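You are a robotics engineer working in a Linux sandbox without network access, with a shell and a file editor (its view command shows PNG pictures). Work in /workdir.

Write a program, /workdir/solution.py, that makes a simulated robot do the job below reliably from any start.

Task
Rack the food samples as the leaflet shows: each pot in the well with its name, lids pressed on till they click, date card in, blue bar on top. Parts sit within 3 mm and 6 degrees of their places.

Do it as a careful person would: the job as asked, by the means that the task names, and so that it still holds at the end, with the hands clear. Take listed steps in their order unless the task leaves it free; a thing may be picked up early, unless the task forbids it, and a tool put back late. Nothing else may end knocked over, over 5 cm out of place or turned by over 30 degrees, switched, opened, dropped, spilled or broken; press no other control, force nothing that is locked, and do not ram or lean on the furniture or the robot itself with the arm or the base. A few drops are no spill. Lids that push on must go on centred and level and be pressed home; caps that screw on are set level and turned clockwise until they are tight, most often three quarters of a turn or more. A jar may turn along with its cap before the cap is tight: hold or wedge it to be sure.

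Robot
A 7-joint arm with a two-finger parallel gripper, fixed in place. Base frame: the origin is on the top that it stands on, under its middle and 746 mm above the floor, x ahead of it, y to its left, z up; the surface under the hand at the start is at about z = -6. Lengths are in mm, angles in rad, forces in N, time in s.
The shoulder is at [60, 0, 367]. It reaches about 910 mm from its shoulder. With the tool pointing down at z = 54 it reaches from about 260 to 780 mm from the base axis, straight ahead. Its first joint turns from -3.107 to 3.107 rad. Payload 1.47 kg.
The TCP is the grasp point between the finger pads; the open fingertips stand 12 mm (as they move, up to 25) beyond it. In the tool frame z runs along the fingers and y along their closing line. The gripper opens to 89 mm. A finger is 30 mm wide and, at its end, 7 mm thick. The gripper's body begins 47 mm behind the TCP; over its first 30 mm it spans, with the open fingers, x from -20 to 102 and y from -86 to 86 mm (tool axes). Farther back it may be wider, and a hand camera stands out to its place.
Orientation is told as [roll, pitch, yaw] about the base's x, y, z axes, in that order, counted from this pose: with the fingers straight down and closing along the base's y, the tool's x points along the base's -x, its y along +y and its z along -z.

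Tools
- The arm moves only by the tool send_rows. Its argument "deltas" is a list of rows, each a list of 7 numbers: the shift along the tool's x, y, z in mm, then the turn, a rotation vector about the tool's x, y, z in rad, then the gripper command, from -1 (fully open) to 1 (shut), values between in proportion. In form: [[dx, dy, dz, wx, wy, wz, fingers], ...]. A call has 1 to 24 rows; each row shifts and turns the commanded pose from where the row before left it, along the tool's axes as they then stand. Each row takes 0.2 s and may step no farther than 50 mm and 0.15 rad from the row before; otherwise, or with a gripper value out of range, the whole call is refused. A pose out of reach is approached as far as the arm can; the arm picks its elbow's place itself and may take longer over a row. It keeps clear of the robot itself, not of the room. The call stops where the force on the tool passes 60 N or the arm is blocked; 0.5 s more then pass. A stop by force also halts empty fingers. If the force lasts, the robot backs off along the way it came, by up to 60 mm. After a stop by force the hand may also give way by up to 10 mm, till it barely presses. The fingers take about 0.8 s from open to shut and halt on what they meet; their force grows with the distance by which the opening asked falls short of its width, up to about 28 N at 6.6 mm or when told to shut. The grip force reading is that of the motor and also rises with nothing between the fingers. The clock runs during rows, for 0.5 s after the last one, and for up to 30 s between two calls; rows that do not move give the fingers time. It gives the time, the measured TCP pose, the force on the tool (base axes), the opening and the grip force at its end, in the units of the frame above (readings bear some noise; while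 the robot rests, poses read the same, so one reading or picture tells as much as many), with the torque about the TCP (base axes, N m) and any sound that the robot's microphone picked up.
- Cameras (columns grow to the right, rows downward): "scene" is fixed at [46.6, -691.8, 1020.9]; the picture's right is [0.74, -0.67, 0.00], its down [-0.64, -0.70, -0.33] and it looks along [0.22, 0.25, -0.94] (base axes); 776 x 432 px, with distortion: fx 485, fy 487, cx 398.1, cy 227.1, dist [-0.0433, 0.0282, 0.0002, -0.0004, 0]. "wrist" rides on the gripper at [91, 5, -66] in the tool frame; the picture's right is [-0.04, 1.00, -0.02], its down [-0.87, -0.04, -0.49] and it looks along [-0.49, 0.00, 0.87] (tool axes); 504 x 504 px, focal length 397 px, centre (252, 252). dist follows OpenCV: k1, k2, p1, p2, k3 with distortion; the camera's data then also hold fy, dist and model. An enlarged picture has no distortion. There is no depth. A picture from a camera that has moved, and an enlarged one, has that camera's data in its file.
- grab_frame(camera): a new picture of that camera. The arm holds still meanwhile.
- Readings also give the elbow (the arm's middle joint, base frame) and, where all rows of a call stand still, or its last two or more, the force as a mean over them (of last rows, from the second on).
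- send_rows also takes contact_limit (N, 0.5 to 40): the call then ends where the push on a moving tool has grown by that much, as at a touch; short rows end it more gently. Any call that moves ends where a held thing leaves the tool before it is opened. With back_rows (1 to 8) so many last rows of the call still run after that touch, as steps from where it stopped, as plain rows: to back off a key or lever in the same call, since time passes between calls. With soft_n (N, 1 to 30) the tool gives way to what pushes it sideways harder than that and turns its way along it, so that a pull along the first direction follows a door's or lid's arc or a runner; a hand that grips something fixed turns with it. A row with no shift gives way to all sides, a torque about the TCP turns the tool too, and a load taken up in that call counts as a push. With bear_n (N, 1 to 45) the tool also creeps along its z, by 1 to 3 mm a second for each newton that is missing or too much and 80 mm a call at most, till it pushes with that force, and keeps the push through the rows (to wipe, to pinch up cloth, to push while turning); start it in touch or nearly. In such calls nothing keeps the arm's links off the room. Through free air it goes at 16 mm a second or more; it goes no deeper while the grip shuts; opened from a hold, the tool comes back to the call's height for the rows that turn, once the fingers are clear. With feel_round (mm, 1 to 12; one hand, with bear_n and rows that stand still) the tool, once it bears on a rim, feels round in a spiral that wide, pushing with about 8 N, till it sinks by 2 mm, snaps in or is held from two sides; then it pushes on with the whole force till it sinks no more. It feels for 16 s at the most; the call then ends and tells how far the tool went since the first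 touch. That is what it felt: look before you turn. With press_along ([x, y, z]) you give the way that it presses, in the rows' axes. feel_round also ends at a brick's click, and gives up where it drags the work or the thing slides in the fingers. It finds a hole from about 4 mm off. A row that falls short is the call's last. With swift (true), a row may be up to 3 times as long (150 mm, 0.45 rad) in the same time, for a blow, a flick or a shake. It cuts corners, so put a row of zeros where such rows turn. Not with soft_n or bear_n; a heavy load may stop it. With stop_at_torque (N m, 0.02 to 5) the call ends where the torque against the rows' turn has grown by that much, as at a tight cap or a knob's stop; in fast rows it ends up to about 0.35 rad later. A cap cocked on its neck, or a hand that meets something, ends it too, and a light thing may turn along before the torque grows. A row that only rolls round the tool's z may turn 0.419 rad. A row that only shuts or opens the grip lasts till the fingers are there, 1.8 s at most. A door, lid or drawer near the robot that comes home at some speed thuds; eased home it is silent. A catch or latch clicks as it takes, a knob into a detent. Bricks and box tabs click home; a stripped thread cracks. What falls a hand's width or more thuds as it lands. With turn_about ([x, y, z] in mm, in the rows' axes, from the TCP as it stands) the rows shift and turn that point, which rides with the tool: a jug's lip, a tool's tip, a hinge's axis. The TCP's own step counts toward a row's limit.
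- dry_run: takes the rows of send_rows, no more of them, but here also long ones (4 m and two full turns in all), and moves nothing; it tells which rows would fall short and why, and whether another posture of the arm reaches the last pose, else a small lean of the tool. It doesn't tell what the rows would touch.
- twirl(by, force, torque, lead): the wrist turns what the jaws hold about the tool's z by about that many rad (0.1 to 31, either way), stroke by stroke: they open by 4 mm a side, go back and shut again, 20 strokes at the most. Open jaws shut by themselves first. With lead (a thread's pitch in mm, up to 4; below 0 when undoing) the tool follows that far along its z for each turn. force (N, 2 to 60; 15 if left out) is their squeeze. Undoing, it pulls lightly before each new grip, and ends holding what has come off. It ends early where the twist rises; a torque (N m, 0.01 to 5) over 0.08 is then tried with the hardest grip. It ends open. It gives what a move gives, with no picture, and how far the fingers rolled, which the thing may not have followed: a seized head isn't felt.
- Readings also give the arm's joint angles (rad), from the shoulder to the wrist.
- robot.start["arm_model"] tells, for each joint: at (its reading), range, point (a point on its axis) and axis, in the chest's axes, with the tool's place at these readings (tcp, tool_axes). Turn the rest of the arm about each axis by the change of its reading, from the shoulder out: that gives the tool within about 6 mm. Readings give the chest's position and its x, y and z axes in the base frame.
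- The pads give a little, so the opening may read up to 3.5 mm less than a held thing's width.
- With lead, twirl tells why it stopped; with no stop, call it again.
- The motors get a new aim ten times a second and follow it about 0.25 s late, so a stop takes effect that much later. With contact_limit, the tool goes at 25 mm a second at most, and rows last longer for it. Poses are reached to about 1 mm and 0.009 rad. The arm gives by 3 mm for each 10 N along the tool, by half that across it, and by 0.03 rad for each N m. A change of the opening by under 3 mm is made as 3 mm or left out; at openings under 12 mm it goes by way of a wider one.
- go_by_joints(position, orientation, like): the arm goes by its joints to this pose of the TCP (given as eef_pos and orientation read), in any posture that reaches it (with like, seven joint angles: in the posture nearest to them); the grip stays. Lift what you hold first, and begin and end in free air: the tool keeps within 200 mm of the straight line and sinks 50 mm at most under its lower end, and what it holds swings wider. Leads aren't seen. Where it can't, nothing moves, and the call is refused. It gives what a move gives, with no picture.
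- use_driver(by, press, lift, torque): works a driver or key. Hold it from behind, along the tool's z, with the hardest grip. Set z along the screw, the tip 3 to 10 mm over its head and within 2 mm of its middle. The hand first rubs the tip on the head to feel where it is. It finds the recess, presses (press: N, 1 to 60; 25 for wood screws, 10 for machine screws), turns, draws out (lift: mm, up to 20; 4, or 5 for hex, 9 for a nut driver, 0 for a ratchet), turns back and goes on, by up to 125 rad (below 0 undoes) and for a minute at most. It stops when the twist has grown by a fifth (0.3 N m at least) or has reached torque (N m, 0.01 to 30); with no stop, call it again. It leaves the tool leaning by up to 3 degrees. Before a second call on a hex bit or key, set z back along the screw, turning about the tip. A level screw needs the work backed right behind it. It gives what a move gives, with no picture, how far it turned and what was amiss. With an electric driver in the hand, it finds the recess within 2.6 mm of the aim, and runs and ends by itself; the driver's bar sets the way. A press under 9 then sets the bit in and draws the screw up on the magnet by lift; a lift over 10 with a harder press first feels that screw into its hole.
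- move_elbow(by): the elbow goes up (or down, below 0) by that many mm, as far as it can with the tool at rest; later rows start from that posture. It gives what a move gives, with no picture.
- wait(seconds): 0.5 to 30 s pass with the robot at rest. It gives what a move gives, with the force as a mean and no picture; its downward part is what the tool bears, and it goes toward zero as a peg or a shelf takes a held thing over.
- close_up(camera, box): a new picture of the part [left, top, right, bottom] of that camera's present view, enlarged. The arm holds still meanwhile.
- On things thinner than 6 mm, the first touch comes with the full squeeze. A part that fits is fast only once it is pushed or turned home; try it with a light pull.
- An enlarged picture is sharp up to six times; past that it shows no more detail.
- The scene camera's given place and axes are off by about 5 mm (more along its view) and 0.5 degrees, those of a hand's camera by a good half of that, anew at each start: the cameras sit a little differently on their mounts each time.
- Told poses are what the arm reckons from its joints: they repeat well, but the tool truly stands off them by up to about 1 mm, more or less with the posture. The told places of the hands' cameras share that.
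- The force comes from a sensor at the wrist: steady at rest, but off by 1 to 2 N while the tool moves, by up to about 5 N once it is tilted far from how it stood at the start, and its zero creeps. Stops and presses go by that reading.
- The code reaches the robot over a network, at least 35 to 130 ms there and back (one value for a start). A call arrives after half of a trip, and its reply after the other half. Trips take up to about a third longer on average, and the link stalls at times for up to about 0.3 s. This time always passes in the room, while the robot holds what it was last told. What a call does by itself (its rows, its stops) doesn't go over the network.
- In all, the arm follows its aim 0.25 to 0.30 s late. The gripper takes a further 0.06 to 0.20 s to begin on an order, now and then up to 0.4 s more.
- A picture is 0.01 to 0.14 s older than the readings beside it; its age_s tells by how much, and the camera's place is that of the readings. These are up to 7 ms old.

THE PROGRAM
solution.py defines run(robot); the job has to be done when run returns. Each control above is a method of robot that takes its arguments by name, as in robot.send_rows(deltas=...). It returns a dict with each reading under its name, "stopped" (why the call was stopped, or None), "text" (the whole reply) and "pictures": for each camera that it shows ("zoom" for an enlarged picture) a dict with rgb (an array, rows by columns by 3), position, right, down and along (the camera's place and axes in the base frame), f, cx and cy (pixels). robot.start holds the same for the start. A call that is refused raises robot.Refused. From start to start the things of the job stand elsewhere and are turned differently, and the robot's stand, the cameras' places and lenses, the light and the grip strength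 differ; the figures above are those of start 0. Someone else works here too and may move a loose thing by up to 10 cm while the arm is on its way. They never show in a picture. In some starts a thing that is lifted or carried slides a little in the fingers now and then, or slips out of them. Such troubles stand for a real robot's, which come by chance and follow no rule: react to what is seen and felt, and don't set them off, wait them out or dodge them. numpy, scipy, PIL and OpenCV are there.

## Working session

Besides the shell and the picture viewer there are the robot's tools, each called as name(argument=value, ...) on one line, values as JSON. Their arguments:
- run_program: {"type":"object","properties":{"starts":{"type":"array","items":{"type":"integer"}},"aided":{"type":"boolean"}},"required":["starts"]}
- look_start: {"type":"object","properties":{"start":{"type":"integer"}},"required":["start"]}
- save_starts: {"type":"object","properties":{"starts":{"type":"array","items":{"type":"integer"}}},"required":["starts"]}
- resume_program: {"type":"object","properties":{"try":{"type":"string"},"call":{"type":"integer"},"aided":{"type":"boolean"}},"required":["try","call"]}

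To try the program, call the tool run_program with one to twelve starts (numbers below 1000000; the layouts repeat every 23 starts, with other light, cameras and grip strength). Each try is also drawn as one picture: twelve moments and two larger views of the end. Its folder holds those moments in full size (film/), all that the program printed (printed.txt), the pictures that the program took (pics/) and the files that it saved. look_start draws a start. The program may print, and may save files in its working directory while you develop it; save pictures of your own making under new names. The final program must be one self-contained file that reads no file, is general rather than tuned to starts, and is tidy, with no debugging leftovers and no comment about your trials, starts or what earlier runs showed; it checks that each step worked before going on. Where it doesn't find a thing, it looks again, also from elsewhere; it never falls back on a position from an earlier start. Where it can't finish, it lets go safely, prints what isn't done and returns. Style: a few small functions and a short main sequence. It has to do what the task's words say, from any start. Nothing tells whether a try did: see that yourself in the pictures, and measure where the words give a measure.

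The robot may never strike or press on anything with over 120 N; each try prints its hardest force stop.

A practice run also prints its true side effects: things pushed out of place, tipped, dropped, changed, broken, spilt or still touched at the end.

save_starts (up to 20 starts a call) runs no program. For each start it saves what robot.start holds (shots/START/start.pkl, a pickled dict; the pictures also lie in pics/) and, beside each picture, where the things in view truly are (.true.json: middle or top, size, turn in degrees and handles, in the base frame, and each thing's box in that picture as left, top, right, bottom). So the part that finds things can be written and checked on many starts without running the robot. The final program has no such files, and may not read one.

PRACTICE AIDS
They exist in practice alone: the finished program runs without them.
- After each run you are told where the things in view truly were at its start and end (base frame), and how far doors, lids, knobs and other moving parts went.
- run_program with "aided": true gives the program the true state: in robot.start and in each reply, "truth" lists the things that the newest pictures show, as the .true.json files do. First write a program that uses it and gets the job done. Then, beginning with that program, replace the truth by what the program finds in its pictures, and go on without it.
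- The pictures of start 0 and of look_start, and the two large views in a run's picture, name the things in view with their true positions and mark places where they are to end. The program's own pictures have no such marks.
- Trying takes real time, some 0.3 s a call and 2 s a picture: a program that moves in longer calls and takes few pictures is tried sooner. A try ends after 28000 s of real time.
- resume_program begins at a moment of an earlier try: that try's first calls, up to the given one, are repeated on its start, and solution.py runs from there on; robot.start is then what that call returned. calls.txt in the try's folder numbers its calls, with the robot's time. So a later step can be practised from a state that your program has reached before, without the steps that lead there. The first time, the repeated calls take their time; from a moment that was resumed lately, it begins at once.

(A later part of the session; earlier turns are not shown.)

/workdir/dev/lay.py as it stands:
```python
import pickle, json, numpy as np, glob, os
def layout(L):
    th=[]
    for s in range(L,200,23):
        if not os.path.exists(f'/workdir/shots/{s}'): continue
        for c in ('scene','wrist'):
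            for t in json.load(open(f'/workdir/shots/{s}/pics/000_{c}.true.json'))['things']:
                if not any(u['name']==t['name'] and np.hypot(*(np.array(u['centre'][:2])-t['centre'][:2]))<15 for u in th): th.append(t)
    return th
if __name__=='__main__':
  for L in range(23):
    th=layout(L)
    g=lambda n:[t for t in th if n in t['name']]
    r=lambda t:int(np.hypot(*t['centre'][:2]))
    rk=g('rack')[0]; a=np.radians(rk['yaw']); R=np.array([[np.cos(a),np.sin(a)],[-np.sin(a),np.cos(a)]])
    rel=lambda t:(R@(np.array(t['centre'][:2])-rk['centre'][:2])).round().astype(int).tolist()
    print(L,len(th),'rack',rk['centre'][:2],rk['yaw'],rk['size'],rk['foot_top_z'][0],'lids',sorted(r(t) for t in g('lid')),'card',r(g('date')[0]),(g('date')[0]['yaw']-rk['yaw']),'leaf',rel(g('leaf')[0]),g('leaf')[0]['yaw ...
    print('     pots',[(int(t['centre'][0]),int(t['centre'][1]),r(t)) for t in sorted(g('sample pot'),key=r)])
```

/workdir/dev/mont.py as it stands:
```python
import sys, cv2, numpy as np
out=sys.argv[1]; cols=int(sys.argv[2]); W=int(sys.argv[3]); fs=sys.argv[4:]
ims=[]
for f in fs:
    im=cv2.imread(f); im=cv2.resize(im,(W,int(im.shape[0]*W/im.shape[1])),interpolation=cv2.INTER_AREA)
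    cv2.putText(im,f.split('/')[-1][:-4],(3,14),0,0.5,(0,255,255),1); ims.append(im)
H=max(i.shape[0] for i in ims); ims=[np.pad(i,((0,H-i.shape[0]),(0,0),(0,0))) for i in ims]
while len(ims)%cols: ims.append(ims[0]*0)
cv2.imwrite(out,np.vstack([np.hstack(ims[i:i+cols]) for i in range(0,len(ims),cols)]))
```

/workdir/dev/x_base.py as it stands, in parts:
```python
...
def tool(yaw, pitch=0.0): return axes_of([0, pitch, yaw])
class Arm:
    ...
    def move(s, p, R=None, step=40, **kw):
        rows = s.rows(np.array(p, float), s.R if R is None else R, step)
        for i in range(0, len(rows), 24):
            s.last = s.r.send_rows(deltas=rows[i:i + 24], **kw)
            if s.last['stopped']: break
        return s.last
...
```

View /workdir/dev/m.png

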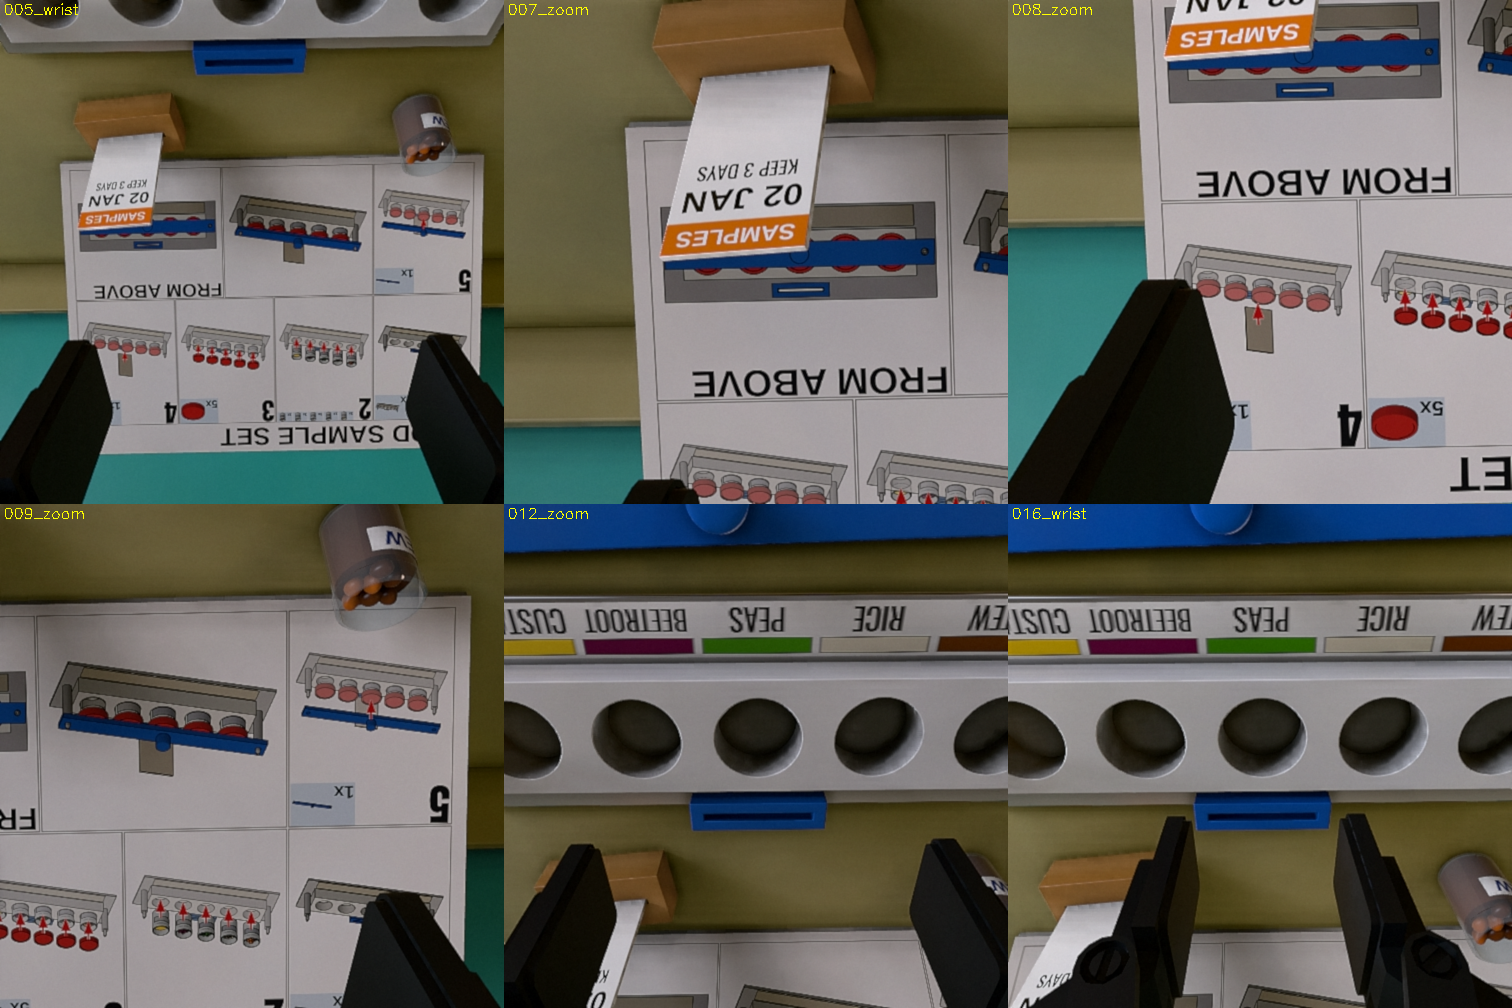

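```bash
cd /workdir
cd dev; cat > sz.py <<'E'
from lay import *
rows={}
for L in range(23):
    th=layout(L); S=[t for t in th if 'rack' in t['name']][0]['size'][0]
    z0=[t for t in th if 'rack' in t['name']][0]['foot_top_z'][0]
    for t in th: rows.setdefault(t['name'],[]).append(np.r_[t['size'],t['foot_top_z'][0]-z0]/S*350)
for k,v in rows.items(): print(k,np.mean(v,0).round(2),np.std(v,0).round(2))
far=[];
for L in range(23):
    for t in layout(L):
        if 'pot' in t['name']: far.append((round(np.hypot(t['centre'][0]-60,t['centre'][1])),L,t['name'][:7],t['centre']))
far.sort(); print(far[:14]); print(far[-14:])
E
python3 sz.py
cat > plate.py <<'E'
import pickle, numpy as np, cv2
def proj(p,X):
    d=X-p['position']; z=d@p['along']; x=d@p['right']/z; y=d@p['down']/z
    k=p.get('dist',np.zeros(5)); r=x*x+y*y; g=1+k[0]*r+k[1]*r*r
    return np.stack([p['cx']+p['f']*x*g,p['cy']+p.get('fy',p['f'])*y*g],-1)
ims=[]
for s in (1,3,6,7,13,16):
    p=pickle.load(open(f'../shots/{s}/start.pkl','rb'))['pictures']['scene']
    xs,ys=np.meshgrid(np.arange(-250,200.),np.arange(225,-225.,-1))
    uv=proj(p,np.stack([xs,ys,xs*0+100],-1)).astype(np.float32)
    im=cv2.remap(p['rgb'],uv[...,0],uv[...,1],cv2.INTER_CUBIC); im=(255*(im/255)**.6).astype(np.uint8)
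    im[25::50,::4]=(0,255,0); im[::4,::50]=(0,255,0); im[225]=255; im[:,250]=255
    ims.append(im)
cv2.imwrite('m.png',np.vstack([np.hstack(ims[:3]),np.hstack(ims[3:])])[...,::-1])
E
python3 plate.py
```

```text
sample rack [350.   122.01  90.3    0.  ] [0.   0.3  0.33 0.  ]
stew sample pot [42.68 42.68 56.97  0.  ] [0.27 0.27 0.3  0.  ]
peas sample pot [42.68 42.68 56.97  0.  ] [0.27 0.27 0.3  0.  ]
beetroot sample pot [42.68 42.68 56.97  0.  ] [0.27 0.27 0.3  0.  ]
custard sample pot [42.68 42.68 56.97  0.  ] [0.27 0.27 0.3  0.  ]
date card [ 56.97   3.03 111.93   3.91] [0.3  0.15 0.28 0.34]
keeper bar [345.92  32.55  31.54   0.  ] [0.32 0.29 0.27 0.  ]
pot lid [49.56 49.56 13.78  0.  ] [0.33 0.33 0.33 0.  ]
card stand [81.41 44.82 24.45  0.  ] [0.29 0.28 0.3  0.  ]
rice sample pot [42.68 42.68 56.97  0.  ] [0.27 0.27 0.3  0.  ]
leaflet [427.28 196.1  269.82   0.  ] [0.49 0.31 0.33 0.  ]
[(96, 21, 'beetroo', [153.0, 24.0, 25.0]), (99, 18, 'pot lid', [159.0, 6.0, 5.0]), (126, 6, 'beetroo', [179.0, 42.0, 28.0]), (142, 19, 'custard', [199.0, 31.0, 21.0]), (148, 20, 'rice sa', [192.0, 66.0, 27.0]), (153, 17, 'rice sa', [196.0, -69.0, 17.0]), (155, 2, 'stew sa', [75.0, -154.0, 23.0]), (156, 14, 'beetroo', [101.0, -150.0, 22.0]), (158, 10, 'beetroo', [195.0, -83.0, 19.0]), (167, 0, 'rice sa', [192.0, -103.0, 23.0]), (171, 11, 'rice sa', [218.0, 66.0, 21.0]), (175, 2, 'custard', [201.0, -103.0, 23.0]), (177, 3, 'custard', [236.0, -22.0, 22.0]), (179, 4, 'stew sa', [229.0, -58.0, 27.0])]
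[(768, 9, 'pot lid', [799.0, 208.0, -3.0]), (768, 22, 'stew sa', [828.0, 4.0, 20.0]), (769, 2, 'pot lid', [147.0, -764.0, 1.0]), (775, 2, 'pot lid', [346.0, -720.0, 1.0]), (783, 22, 'beetroo', [830.0, -143.0, 20.0]), (788, 13, 'pot lid', [846.0, -60.0, -1.0]), (790, 16, 'pot lid', [731.0, 417.0, 0.0]), (797, 16, 'pot lid', [681.0, 499.0, 0.0]), (797, 18, 'peas sa', [390.0, 725.0, 27.0]), (807, 15, 'custard', [691.0, 503.0, 25.0]), (820, 0, 'pot lid', [434.0, -730.0, 1.0]), (827, 5, 'pot lid', [793.0, 384.0, 5.0]), (845, 22, 'custard', [848.0, -306.0, 20.0]), (848, 15, 'beetroo', [807.0, 401.0, 25.0])]
```

View /workdir/dev/m.png

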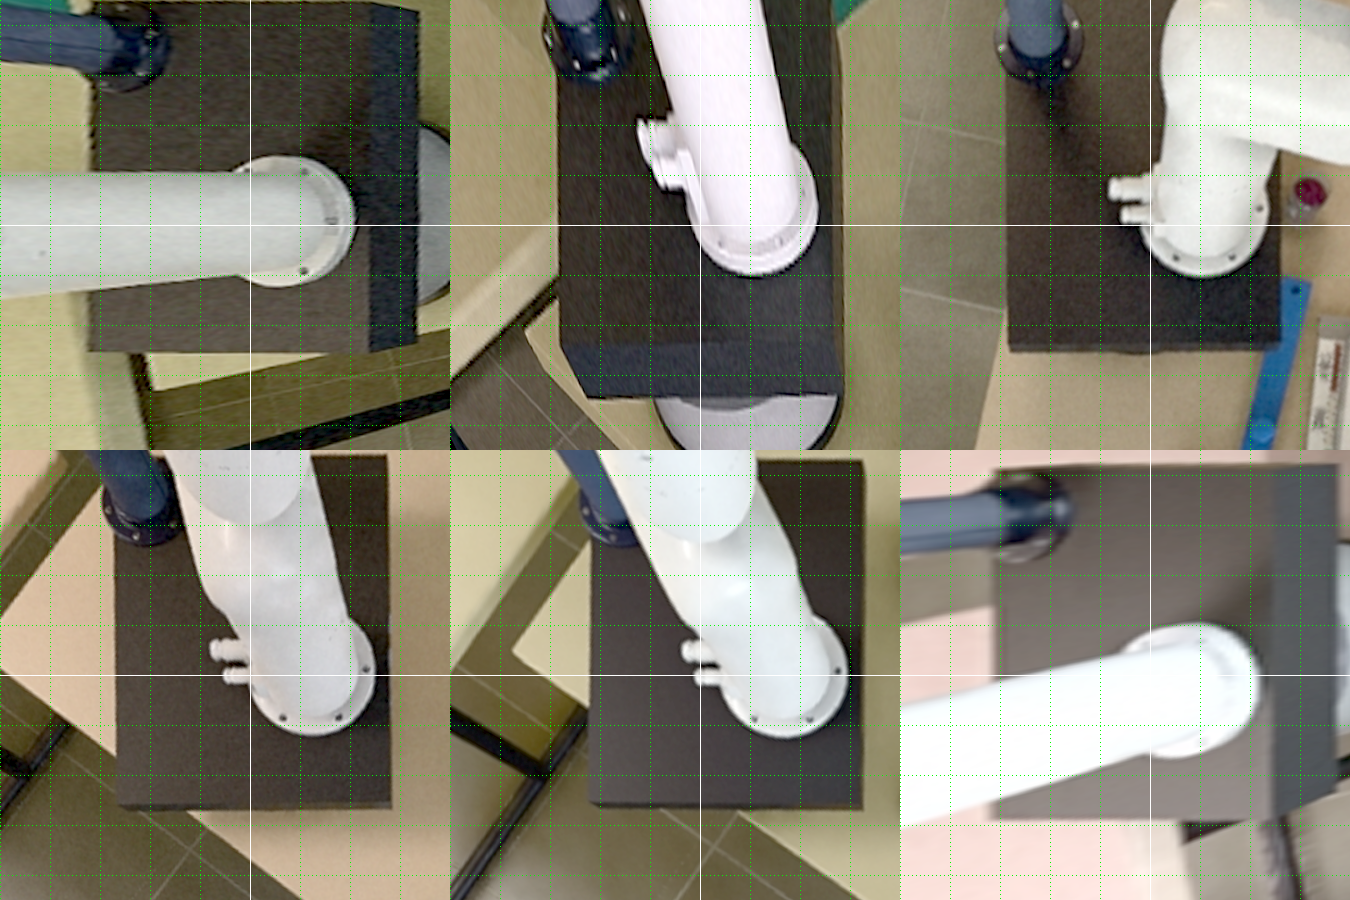

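```bash
cd /workdir
cat > dev/x2.py <<'E'
def run(robot):
    a = Arm(robot)
    T = {t['name']: t for t in robot.start['truth']}
    c = np.array(T['sample rack']['centre']); c[2] = 0
    yaw = np.radians(T['sample rack']['yaw'] + 90)
    az = np.arctan2(c[1], c[0] - 60)
    a.last = robot.go_by_joints(position=[c[0], c[1], 380], orientation=[0, 0, float(yaw)], like=[float(az), 0, 0, 2.0, 0, 1.1, float((az - yaw) % (2*np.pi) - np.pi)])
    print(a.last['text'])
    pics = []
    def shot(box=None):
        r = robot.grab_frame(camera='wrist') if box is None else robot.close_up(camera='wrist', box=box)
        p = list(r['pictures'].values())[0]; p['p'] = a.p; p['R'] = a.R; pics.append(p)
    def view(pt, d, yw, pitch):
        R = tool(yw, pitch); along = R @ [-0.49, 0, 0.87]
        p = pt - d * along - R @ [91, 5, -66]
        a.move(p, R); print('view', (a.p - p).round(1), Rot.from_matrix(a.R @ R.T).as_rotvec().round(4), a.last['joint angles'], a.last['stopped'])
        shot()
    top = c + [0, 0, 30]
    u = np.array([np.sin(yaw), -np.cos(yaw), 0])
    view(top, 420, yaw, 0)
    view(top, 360, yaw, 0.5)
    view(top + 100 * u, 230, yaw, 0.45)
    view(top - 100 * u, 230, yaw, 0.45)
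    view(top - 110 * u, 230, yaw, -0.5)
    view(top, 230, yaw, -0.5)
    view(top + 110 * u + [0, 0, 20], 260, yaw, -0.4)
    view(top, 420, yaw, 0)
    view(top, 420, yaw + 1.57, 0)
    view(top - 100 * u, 280, yaw + 1.57, -0.3)
    view(top, 420, yaw + 1.57, 0)
    view(top, 420, yaw + 3.14, 0)
    view(top, 260, yaw + 3.14, 0)
    view(top - 110 * u, 260, yaw + 3.14, 0)
    view(top, 420, yaw + 3.14, 0)
    view(top, 420, yaw + 4.6, 0)
    view(top + 100 * u, 280, yaw + 4.6, -0.3)
    pickle.dump(pics, open('views.pkl', 'wb'))
    R = tool(yaw + 4.6); p = c + [0, 0, 200]
    for k in range(3):
        p = p + [-30, 20, 10]
        for i in range(4):
            a.move(p, R); print('settle', (a.p - p).round(1), Rot.from_matrix(a.R @ R.T).as_rotvec().round(4), a.last['time'])
    for d in [0.3] * 5 + [-0.3] * 8 + [0] * 2:
        a.last = robot.send_rows(deltas=[[d, d, 0, 0, 0, 0, -1]]); print(d, (R.T @ (a.p - p)).round(2), a.last['ft_force'])
    print(a.last['text'])
E
cat dev/x_base.py dev/x2.py > solution.py
```

```text
(no output)
```

run_program(starts=[3], aided=true)

```text
start 3: the program ran to its end; ended at 56 s after 62 calls; force stops 0; side effects: none; picture: runs/007_start3/film.png
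truly, at the start (base frame, mm): sample rack middle [456.0, -108.0, 39.0], turned -46.0 degrees; stew sample pot middle [447.0, 88.0, 22.0], turned -95.0 degrees; rice sample pot middle [260.0, 178.0, 22.0], turned 22.0 degrees; peas sample pot middle [223.0, -158.0, 22.0], turned 110.0 degrees; beetroot sample pot middle [329.0, 150.0, 22.0], turned 142.0 degrees; custard sample pot middle [236.0, -22.0, 22.0], turned -62.0 degrees; date card middle [621.0, -94.0, 53.0], turned -40.0 degrees; keeper bar middle [396.0, -187.0, 9.0], turned -45.0 degrees; pot lid middle [311.0, -211.0, 0.0], turned 97.0 degrees; pot lid middle [341.0, -335.0, 0.0], turned 78.0 degrees; pot lid middle [515.0, -366.0, 0.0], turned -150.0 degrees; pot lid middle [681.0, -372.0, 0.0], turned 87.0 degrees; pot lid middle [604.0, -424.0, 0.0], turned -155.0 degrees; card stand middle [623.0, -92.0, 5.0], turned -40.0 degrees; leaflet middle [647.0, 106.0, 129.0], turned -46.0 degrees
truly, at the end (base frame, mm): sample rack middle [456.0, -108.0, 39.0], turned -46.0 degrees; stew sample pot middle [447.0, 88.0, 22.0], turned -95.0 degrees; rice sample pot middle [260.0, 178.0, 22.0], turned 22.0 degrees; peas sample pot middle [223.0, -158.0, 22.0], turned 110.0 degrees; beetroot sample pot middle [329.0, 150.0, 22.0], turned 142.0 degrees; custard sample pot middle [236.0, -22.0, 22.0], turned -62.0 degrees; date card middle [621.0, -94.0, 53.0], turned -40.0 degrees; keeper bar middle [396.0, -187.0, 9.0], turned -45.0 degrees; pot lid middle [311.0, -211.0, 0.0], turned 97.0 degrees; pot lid middle [341.0, -335.0, 0.0], turned 78.0 degrees; pot lid middle [515.0, -366.0, 0.0], turned -150.0 degrees; pot lid middle [681.0, -372.0, 0.0], turned 87.0 degrees; pot lid middle [604.0,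 -424.0, 0.0], turned -155.0 degrees; card stand middle [623.0, -92.0, 5.0], turned -40.0 degrees; leaflet middle [647.0, 106.0, 129.0], turned -46.0 degrees
7, 0.241, -0.52, 2.189, 0.291, 1.035, 0.283] None
view [-0.1 -0.4  0.1] [ 0.0064  0.0034 -0.001 ] [0.159, 0.18, -0.574, 1.845, 0.112, 1.154, 0.349] None
view [ 0.2 -0.3  0.1] [-0.0044 -0.0084  0.0002] [0.288, 0.017, -0.342, 2.018, 0.003, 1.1, -0.822] None
view [-0.4  0.5 -0.7] [0.0001 0.0028 0.0002] [0.202, 0.086, -0.387, 2.386, 0.051, 0.679, -0.99] None
view [-0.2 -0.4  0.6] [-0.0014 -0.0014  0.0002] [0.363, -0.197, -0.375, 2.679, -0.122, 0.649, -0.675] None
view [ 0.3  0.2 -0.5] [ 0.0008  0.0049 -0.0008] [0.349, 0.026, -0.405, 2.005, 0.012, 1.115, -0.827] None
view [-0.2 -0.1 -0.5] [ 0.0033 -0.0076 -0.0018] [0.433, -0.572, -0.433, 2.512, -0.246, 1.162, -2.065] None
view [-0.5  0.6 -0.1] [-0.0005  0.0056  0.0008] [0.321, -0.028, -0.557, 2.599, -0.559, 0.391, -1.965] None
settle [ 0.2 -0.5 -0.2] [ 0.0018 -0.0024 -0.0008] 35.5
settle [ 0.5 -0.8 -0.3] [ 0.0006 -0.0008 -0.0008] 36.2
settle [-0.4  0.2  0.7] [ 0.0006 -0.0008 -0.0008] 37.0
settle [-0.2  0.1 -0.3] [ 0.0006 -0.0008 -0.0008] 37.8
settle [ 0.3 -0.1  0.3] [-0.008  -0.0011 -0.0008] 38.7
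settle [ 0.3 -0.2  0.1] [ 0.0012 -0.0016  0.0082] 39.5
settle [ 0.1  0.4 -0.2] [ 0.0025  0.0082 -0.0007] 40.2
settle [ 0.   0.4 -0.1] [ 0.0012 -0.0016 -0.0008] 41.0
settle [-0.3 -0.2 -0.6] [ 0.0002 -0.0036 -0.0008] 41.8
settle [-0.1 -0.1  0.3] [ 0.0028 -0.0004 -0.0008] 42.5
settle [-0.1 -0.2  0.2] [-0.0058 -0.0007 -0.0008] 43.3
settle [-0.1 -0.1  0.1] [ 0.0028 -0.0004 -0.0008] 44.1
0.3 [ 0.76  0.33 -0.3 ] [0.1, 0.2, 0.1]
0.3 [ 0.68  0.27 -0.2 ] [0.1, 0.2, 0.0]
0.3 [ 1.51  1.16 -0.3 ] [0.3, 0.3, 0.1]
0.3 [ 1.43  1.1  -0.2 ] [0.1, 0.1, 0.0]
0.3 [ 1.43  1.1  -0.2 ] [0.1, 0.2, 0.1]
-0.3 [ 1.43  1.1  -0.2 ] [0.1, 0.2, 0.1]
-0.3 [ 1.43  1.1  -0.2 ] [0.2, 0.2, 0.1]
-0.3 [ 0.63  0.49 -0.3 ] [0.0, 0.2, 0.2]
-0.3 [ 0.63  0.49 -0.3 ] [0.0, 0.3, 0.1]
-0.3 [-0.04 -0.28 -0.1 ] [0.1, 0.4, 0.1]
-0.3 [-0.1 -0.2 -0.2] [0.1, 0.4, 0.3]
-0.3 [-0.04 -0.28 -0.2 ] [0.0, 0.4, 0.1]
-0.3 [-0.85 -1.03  0.  ] [0.0, 0.4, 0.1]
0 [-0.77 -0.97  0.  ] [0.1, 0.3, 0.1]
0 [-0.77 -0.97  0.  ] [0.0, 0.4, 0.2]
time: 55.8
eef_pos: [365.7, -49.2, 230.0]
orientation: [0.002, 0.002, -0.916]
ft_force: [0.0, 0.4, 0.2]
mean force: [0.06, 0.35, 0.17]
wrist_torque: [-0.05, 0.01, 0.01]
opening: 88.8
grasp_force: 0.0
joint angles: [0.337, -0.463, -0.513, 2.731, -0.295, 0.841, -2.157]
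elbow: [-15.9, -53.9, 650.2]
joints allow a turn about the tool's z of: [6.283, -1.571]
chest position: [-0.2, -0.0, 366.9]
chest axes: [[1.0, 0.0, 0.0], [0.0, 1.0, 0.0], [0.0, 0.0, 1.0]]
```

```bash
cd /workdir/runs/007_start3; head -24 printed.txt | cut -c1-200; python3 ../../dev/mont.py /workdir/dev/m.png 4 400 $(ls pics/*wrist.png | sed -n '2,8p;11p;14,15p;17,18p')
```

```text
time: 2.5
eef_pos: [455.8, -107.9, 379.9]
orientation: [0.0, -0.002, 0.768]
ft_force: [-0.2, 0.2, 0.2]
wrist_torque: [-0.03, -0.03, 0.01]
opening: 88.8
grasp_force: 0.1
joint angles: [-0.272, -0.229, 0.005, 2.129, 0.002, 1.241, 2.105]
elbow: [45.8, 3.9, 663.9]
chest position: [-0.2, -0.0, 366.9]
chest axes: [[1.0, 0.0, 0.0], [0.0, 1.0, 0.0], [0.0, 0.0, 1.0]]
view [-0.6 -0.6 -0.2] [ 0.0035 -0.0036 -0.0019] [-0.382, -0.34, -0.15, 2.374, -0.051, 1.105, 1.873] None
view [ 0.8  0.  -0.6] [-0.0068  0.0045 -0.001 ] [-0.175, 0.22, 0.187, 1.892, -0.384, 1.431, 2.522] None
view [ 0.4  0.3 -0.2] [-0.0015  0.0041  0.0042] [-0.237, 0.588, 0.091, 1.728, -0.447, 1.157, 2.464] None
view [-1.   0.3 -0.7] [ 0.0001 -0.004   0.0014] [-0.082, 0.19, 0.197, 2.33, -0.36, 1.019, 2.742] None
view [ 0.3 -0.   0.6] [ 0.0054 -0.0031 -0.003 ] [0.009, -0.236, -0.569, 2.955, 0.986, 0.44, 0.906] None
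view [ 0.5 -0.1 -0.2] [-0.0054  0.0031  0.0021] [0.0, 0.145, -0.63, 2.566, 1.072, 0.661, 0.815] None
view [-0.4 -0.2 -0.6] [0.004  0.0025 0.002 ] [-0.056, 0.325, -0.675, 2.182, 0.838, 0.864, 1.058] None
view [ 0.1  0.3 -0.6] [-0.0059 -0.0112 -0.004 ] [0.051, -0.405, -0.534, 2.379, -0.227, 1.114, 2.03] None
view [ 0.3  0.1 -0.9] [0.0051 0.0119 0.0041] [0.187, 0.19, -0.604, 1.838, 0.117, 1.161, 0.342] None
view [-0.6  0.4 -1.3] [-0.0034  0.0007 -0.0021] [0.187, 0.241, -0.52, 2.189, 0.291, 1.035, 0.283] None
view [-0.1 -0.4  0.1] [ 0.0064  0.0034 -0.001 ] [0.159, 0.18, -0.574, 1.845, 0.112, 1.154, 0.349] None
view [ 0.2 -0.3  0.1] [-0.0044 -0.0084  0.0002] [0.288, 0.017, -0.342, 2.018, 0.003, 1.1, -0.822] None
view [-0.4  0.5 -0.7] [0.0001 0.0028 0.0002] [0.202, 0.086, -0.387, 2.386, 0.051, 0.679, -0.99] None
```

View /workdir/dev/m.png

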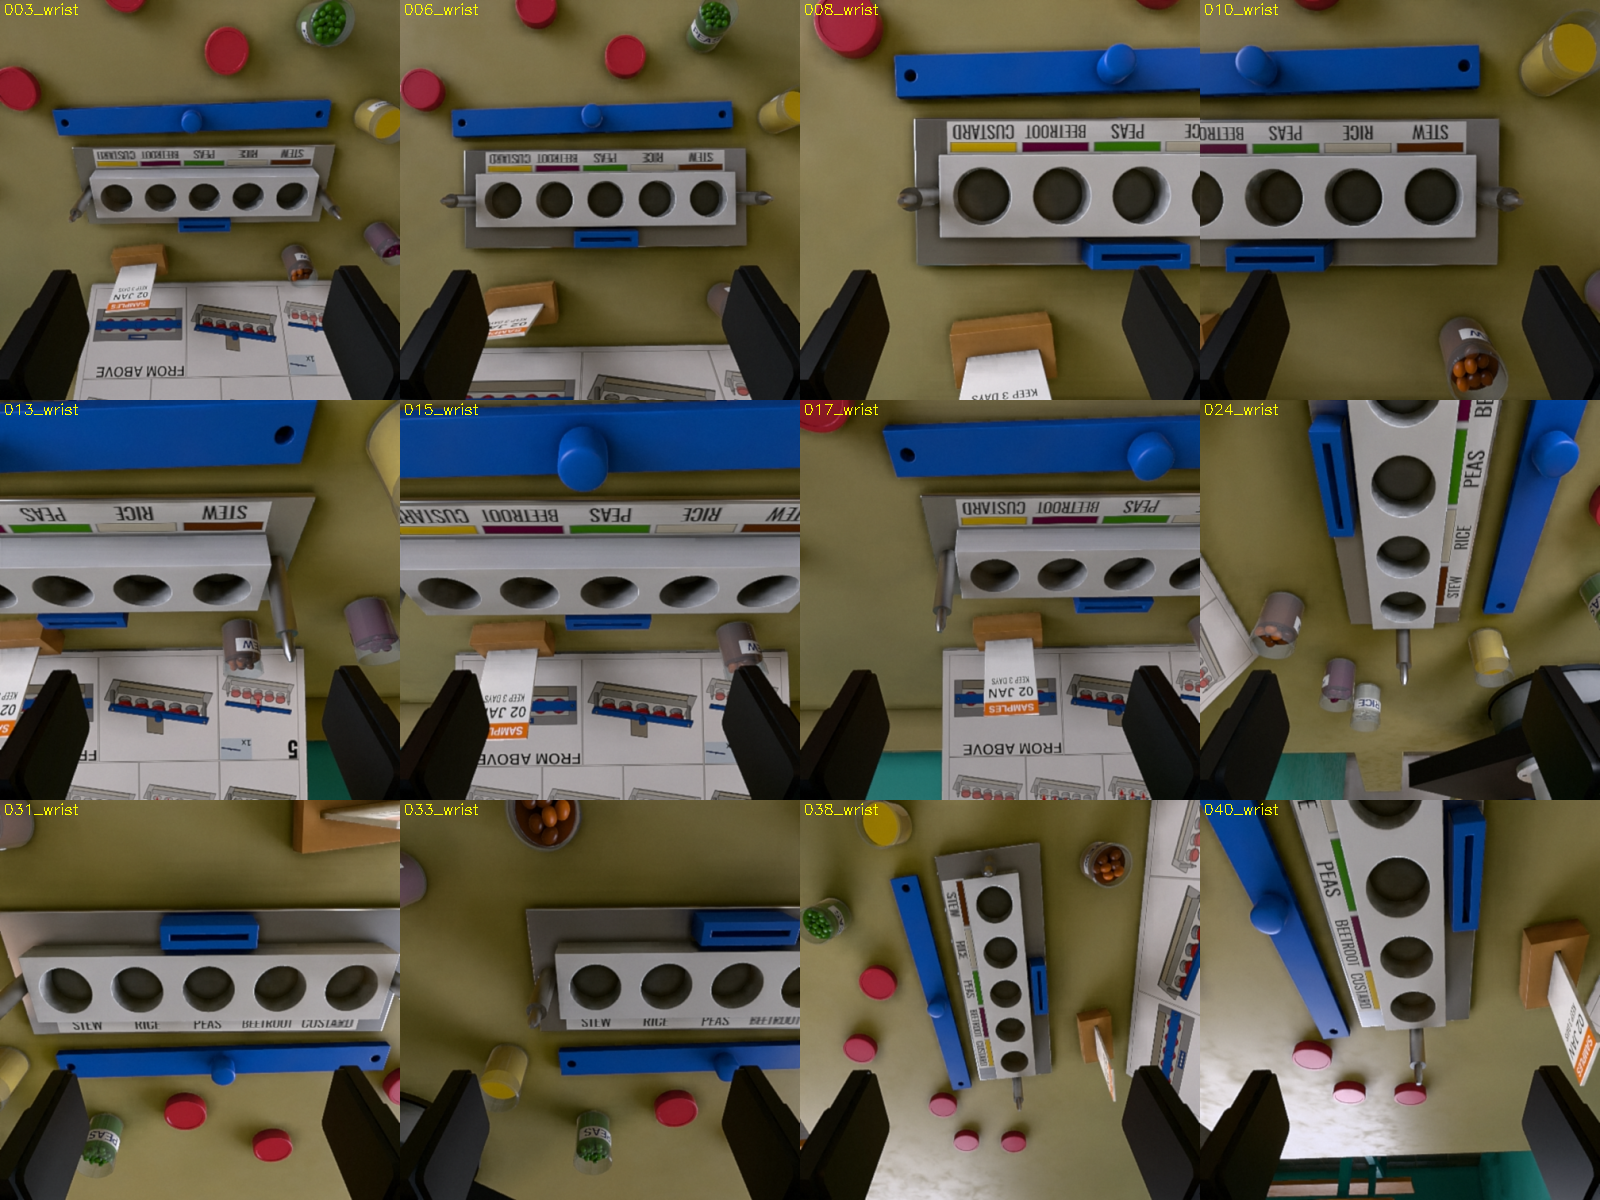

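```bash
cd /workdir
cd dev; cat > geo.py <<'E'
import pickle, numpy as np, cv2
from scipy.spatial.transform import Rotation as Rot
from scipy.optimize import least_squares
from scipy.ndimage import map_coordinates
V=pickle.load(open('../runs/007_start3/views.pkl','rb'))
def cam(v,m):
    A=np.stack([v['right'],v['down'],v['along']],1)@Rot.from_rotvec(m[3:6]/1000).as_matrix()
    return v['position']+v['R']@m[:3],A
def proj(v,X,m):
    c,A=cam(v,m); d=(X-c)@A; return d[...,:2]/d[...,2:]*v['f']*(1+m[6]/1000)+[v['cx']-.5,v['cy']-.5]
def place(P,q): return P*q[4]@Rot.from_euler('z',q[3]).as_matrix().T+q[:3]
t=np.linspace(0,2*np.pi,40,endpoint=False)
def wells(pitch,r,e=0):
    return np.concatenate([np.stack([i*pitch+(r+e)*np.cos(t),(r+e)*np.sin(t),0*t],1) for i in range(-2,3)])
if __name__=='__main__':
  for freef in (0,1):
    x=np.r_[456,-108,25,np.radians(-46),1.026,56,20,np.zeros(7)]
    tan=np.tile(np.stack([-np.sin(t),np.cos(t),0*t],1),(5,1))
    for reach in (12,12,8,5,3,3):
        obs=[]
        for v in V:
            g=v['rgb'].astype(float).mean(2)
            P=wells(x[5],x[6]); uv=proj(v,place(P,x),x[7:]); tt=proj(v,place(P+tan,x),x[7:])-uv
            n=tt[:,::-1]*[1,-1]; n/=np.linalg.norm(n,axis=1)[:,None]
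            n*=np.sign(((proj(v,place(wells(x[5],x[6],1),x),x[7:])-uv)*n).sum(1))[:,None]
            s=np.arange(-reach,reach+.01,.125); Q=uv[:,None]+s[None,:,None]*n[:,None]
            pr=map_coordinates(cv2.GaussianBlur(g,(0,0),.7),[Q[...,1],Q[...,0]],order=3); d=np.gradient(pr,axis=1)*8
            k=d.argmax(1); ok=(d.max(1)>5)&(Q.min((1,2))>1)&(Q.max((1,2))<502)
            obs.append((ok,uv+s[k][:,None]*n,n))
        def res(x): return np.concatenate([((proj(v,place(wells(x[5],x[6]),x),x[7:])-o)*n).sum(1)[ok] for v,(ok,o,n) in zip(V,obs)]+[[(x[4]-1.026)*1000,x[13]*(1-freef)*100]])
        r=least_squares(res,x,loss='soft_l1',f_scale=reach/10); x=r.x
    print(x.round(3),np.median(abs(r.fun)))
    print([round(float(np.median(abs(((proj(v,place(wells(x[5],x[6]),x),x[7:])-o)*n).sum(1)[ok]))),2) for v,(ok,o,n) in zip(V,obs)])
    if not freef: np.save('x3.npy',x)
  for v in V[:4]: print((v['R'].T@(v['position']-v['p'])).round(2),(v['R'].T@v['along']).round(4))
E
python3 geo.py
```

```text
[ 4.58483e+02 -1.06322e+02  2.83140e+01 -8.06000e-01  1.02600e+00
  5.81330e+01  2.07670e+01  1.26500e+00 -4.61100e+00 -3.87300e+00
 -2.78000e-01 -2.24200e+00  2.12700e+00 -0.00000e+00] 0.377448496540684
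[0.63, 0.26, 0.5, 0.5, 0.63, 0.5, 0.25, 1.25, 0.13, 0.25, 0.25, 0.13, 0.5, 0.5, 0.37, 1.0, 0.62]
[ 4.58482e+02 -1.06305e+02  2.83560e+01 -8.06000e-01  1.02600e+00
  5.82370e+01  2.08060e+01  1.32000e-01 -4.66000e+00 -1.87400e+00
 -3.42000e-01 -2.18700e+00  2.16000e+00 -9.75600e+00] 0.37648100790717465
[0.63, 0.26, 0.5, 0.63, 0.62, 0.38, 0.25, 1.25, 0.25, 0.37, 0.13, 0.13, 0.5, 0.37, 0.26, 1.01, 0.52]
[ 85.43   2.72 -67.73] [-0.487   0.0029  0.8734]
[ 85.36   2.94 -67.28] [-0.4872  0.0025  0.8733]
[ 86.04   3.29 -67.05] [-0.4879  0.002   0.873 ]
[ 85.73   2.5  -67.81] [-0.488   0.0022  0.8729]
```

```bash
cd /workdir/dev; cat > geo2.py <<'E'
from geo import *
x=np.load('x3.npy'); x[4]*=x[5]/58
def ortho(v,f,xr,yr,k=4):
    a,b=np.meshgrid(np.arange(xr[0],xr[1],1/k),np.arange(yr[1],yr[0],-1/k))
    uv=proj(v,place(f(a,b),x),x[7:]).astype(np.float32)
    im=cv2.remap(v['rgb'],uv[...,0],uv[...,1],cv2.INTER_CUBIC); im=(255*(im/255)**.7).astype(np.uint8)
    for g in range(xr[0],xr[1],10):
        im[::5,(g-xr[0])*k]=(0,255,0)
        if g%20==0: cv2.putText(im,str(g),((g-xr[0])*k+1,10),0,.35,(255,255,255))
    for g in range(yr[1],yr[0],-10):
        im[(yr[1]-g)*k,::5]=(0,255,0); cv2.putText(im,str(g),(1,(yr[1]-g)*k+10),0,.35,(255,255,255))
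    return im
H=lambda z:(lambda a,b:np.stack([a,b,a*0+z],-1))
Vt=lambda y:(lambda a,b:np.stack([a,a*0+y,b],-1))
rows=[np.hstack([ortho(V[3],H(0),(-190,0),(-50,60)),ortho(V[2],H(0),(0,190),(-50,60))]),
np.hstack([ortho(V[3],H(-30),(-190,0),(-130,60)),ortho(V[2],H(-30),(0,190),(-130,60))]),
np.hstack([ortho(V[4],Vt(0),(-190,0),(-40,70)),ortho(V[6],Vt(0),(0,190),(-40,70))])]
cv2.imwrite('m.png',np.vstack(rows)[...,::-1])
def fit(model,p0,views,chan=None,reaches=(4,3,2,2)):
    p=np.array(p0,float)
    for reach in reaches:
        obs=[]
        for v in views:
            P,T=model(p); uv=proj(v,place(P,x),x[7:]); tt=proj(v,place(P+T,x),x[7:])-uv
            n=tt[:,::-1]*[1,-1]; n/=np.linalg.norm(n,axis=1)[:,None]
            s=np.arange(-reach,reach+.01,.125); Q=uv[:,None]+s[None,:,None]*n[:,None]
            g=cv2.GaussianBlur(v['rgb'].astype(float),(0,0),.6)
            d=sum((np.gradient(map_coordinates(g[...,c],[Q[...,1],Q[...,0]],order=3),axis=1)*8)**2 for c in range(3))**.5
            obs.append(((d.max(1)>5)&(Q.min((1,2))>1)&(Q.max((1,2))<502),uv+s[d.argmax(1)][:,None]*n,n))
        r=least_squares(lambda p:np.concatenate([((proj(v,place(model(p)[0],x),x[7:])-o)*n).sum(1)[ok] for v,(ok,o,n) in zip(views,obs)]),p,loss='soft_l1',f_scale=.4); p=r.x
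    return p.round(2),np.median(abs(r.fun)).round(2)
def rect(p):
    cx,cy,z,a,b=p; u=np.linspace(-.85,.85,12); o=np.ones(12)
    P=np.concatenate([np.stack([u*a,s*b*o,0*o],1) for s in(-1,1)]+[np.stack([s*a*o,u*b,0*o],1) for s in(-1,1)])+[cx,cy,z]
    return P,np.repeat([[1,0,0],[0,1,0]],24,0)
W=[V[i] for i in (0,1,2,3,8,9,10,11,12,14,15,16)]
print('block',fit(rect,[0,0,0,148,30],W))
for z in (-12,-8,-4): print('slot',fit(rect,[0,46,z,29,2.5],W,reaches=(2,2,1.5,1.5)))
print('blue',fit(rect,[0,46,-8,36,9],W))
for i in (-2,0,1,2): print('strip',fit(rect,[i*56,-38,-29,25,4],[V[i] for i in (0,1,2,3,4,5,6,15,16)],reaches=(3,2,2)))
E
python3 geo2.py
```

```text
block (array([1.4000e-01, 7.0000e-02, 3.7000e-01, 1.4667e+02, 3.0040e+01]), np.float64(0.37))
slot (array([ 0.63, 46.79, -6.78, 31.56,  2.66]), np.float64(0.67))
slot (array([-0.34, 46.89, -7.36, 32.27,  2.71]), np.float64(0.65))
slot (array([ 0.08, 45.03,  2.32, 28.88,  2.33]), np.float64(0.32))
blue (array([ 0.29, 44.97,  1.43, 36.4 ,  9.09]), np.float64(0.46))
strip (array([-113.68,  -38.07,  -26.89,   23.9 ,    3.8 ]), np.float64(0.63))
strip (array([ -0.41, -38.21, -27.01,  27.09,   3.84]), np.float64(0.45))
strip (array([ 57.88, -38.28, -26.67,  26.69,   3.7 ]), np.float64(0.46))
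strip (array([112.75, -38.11, -27.29,  28.08,   5.01]), np.float64(0.6))
```

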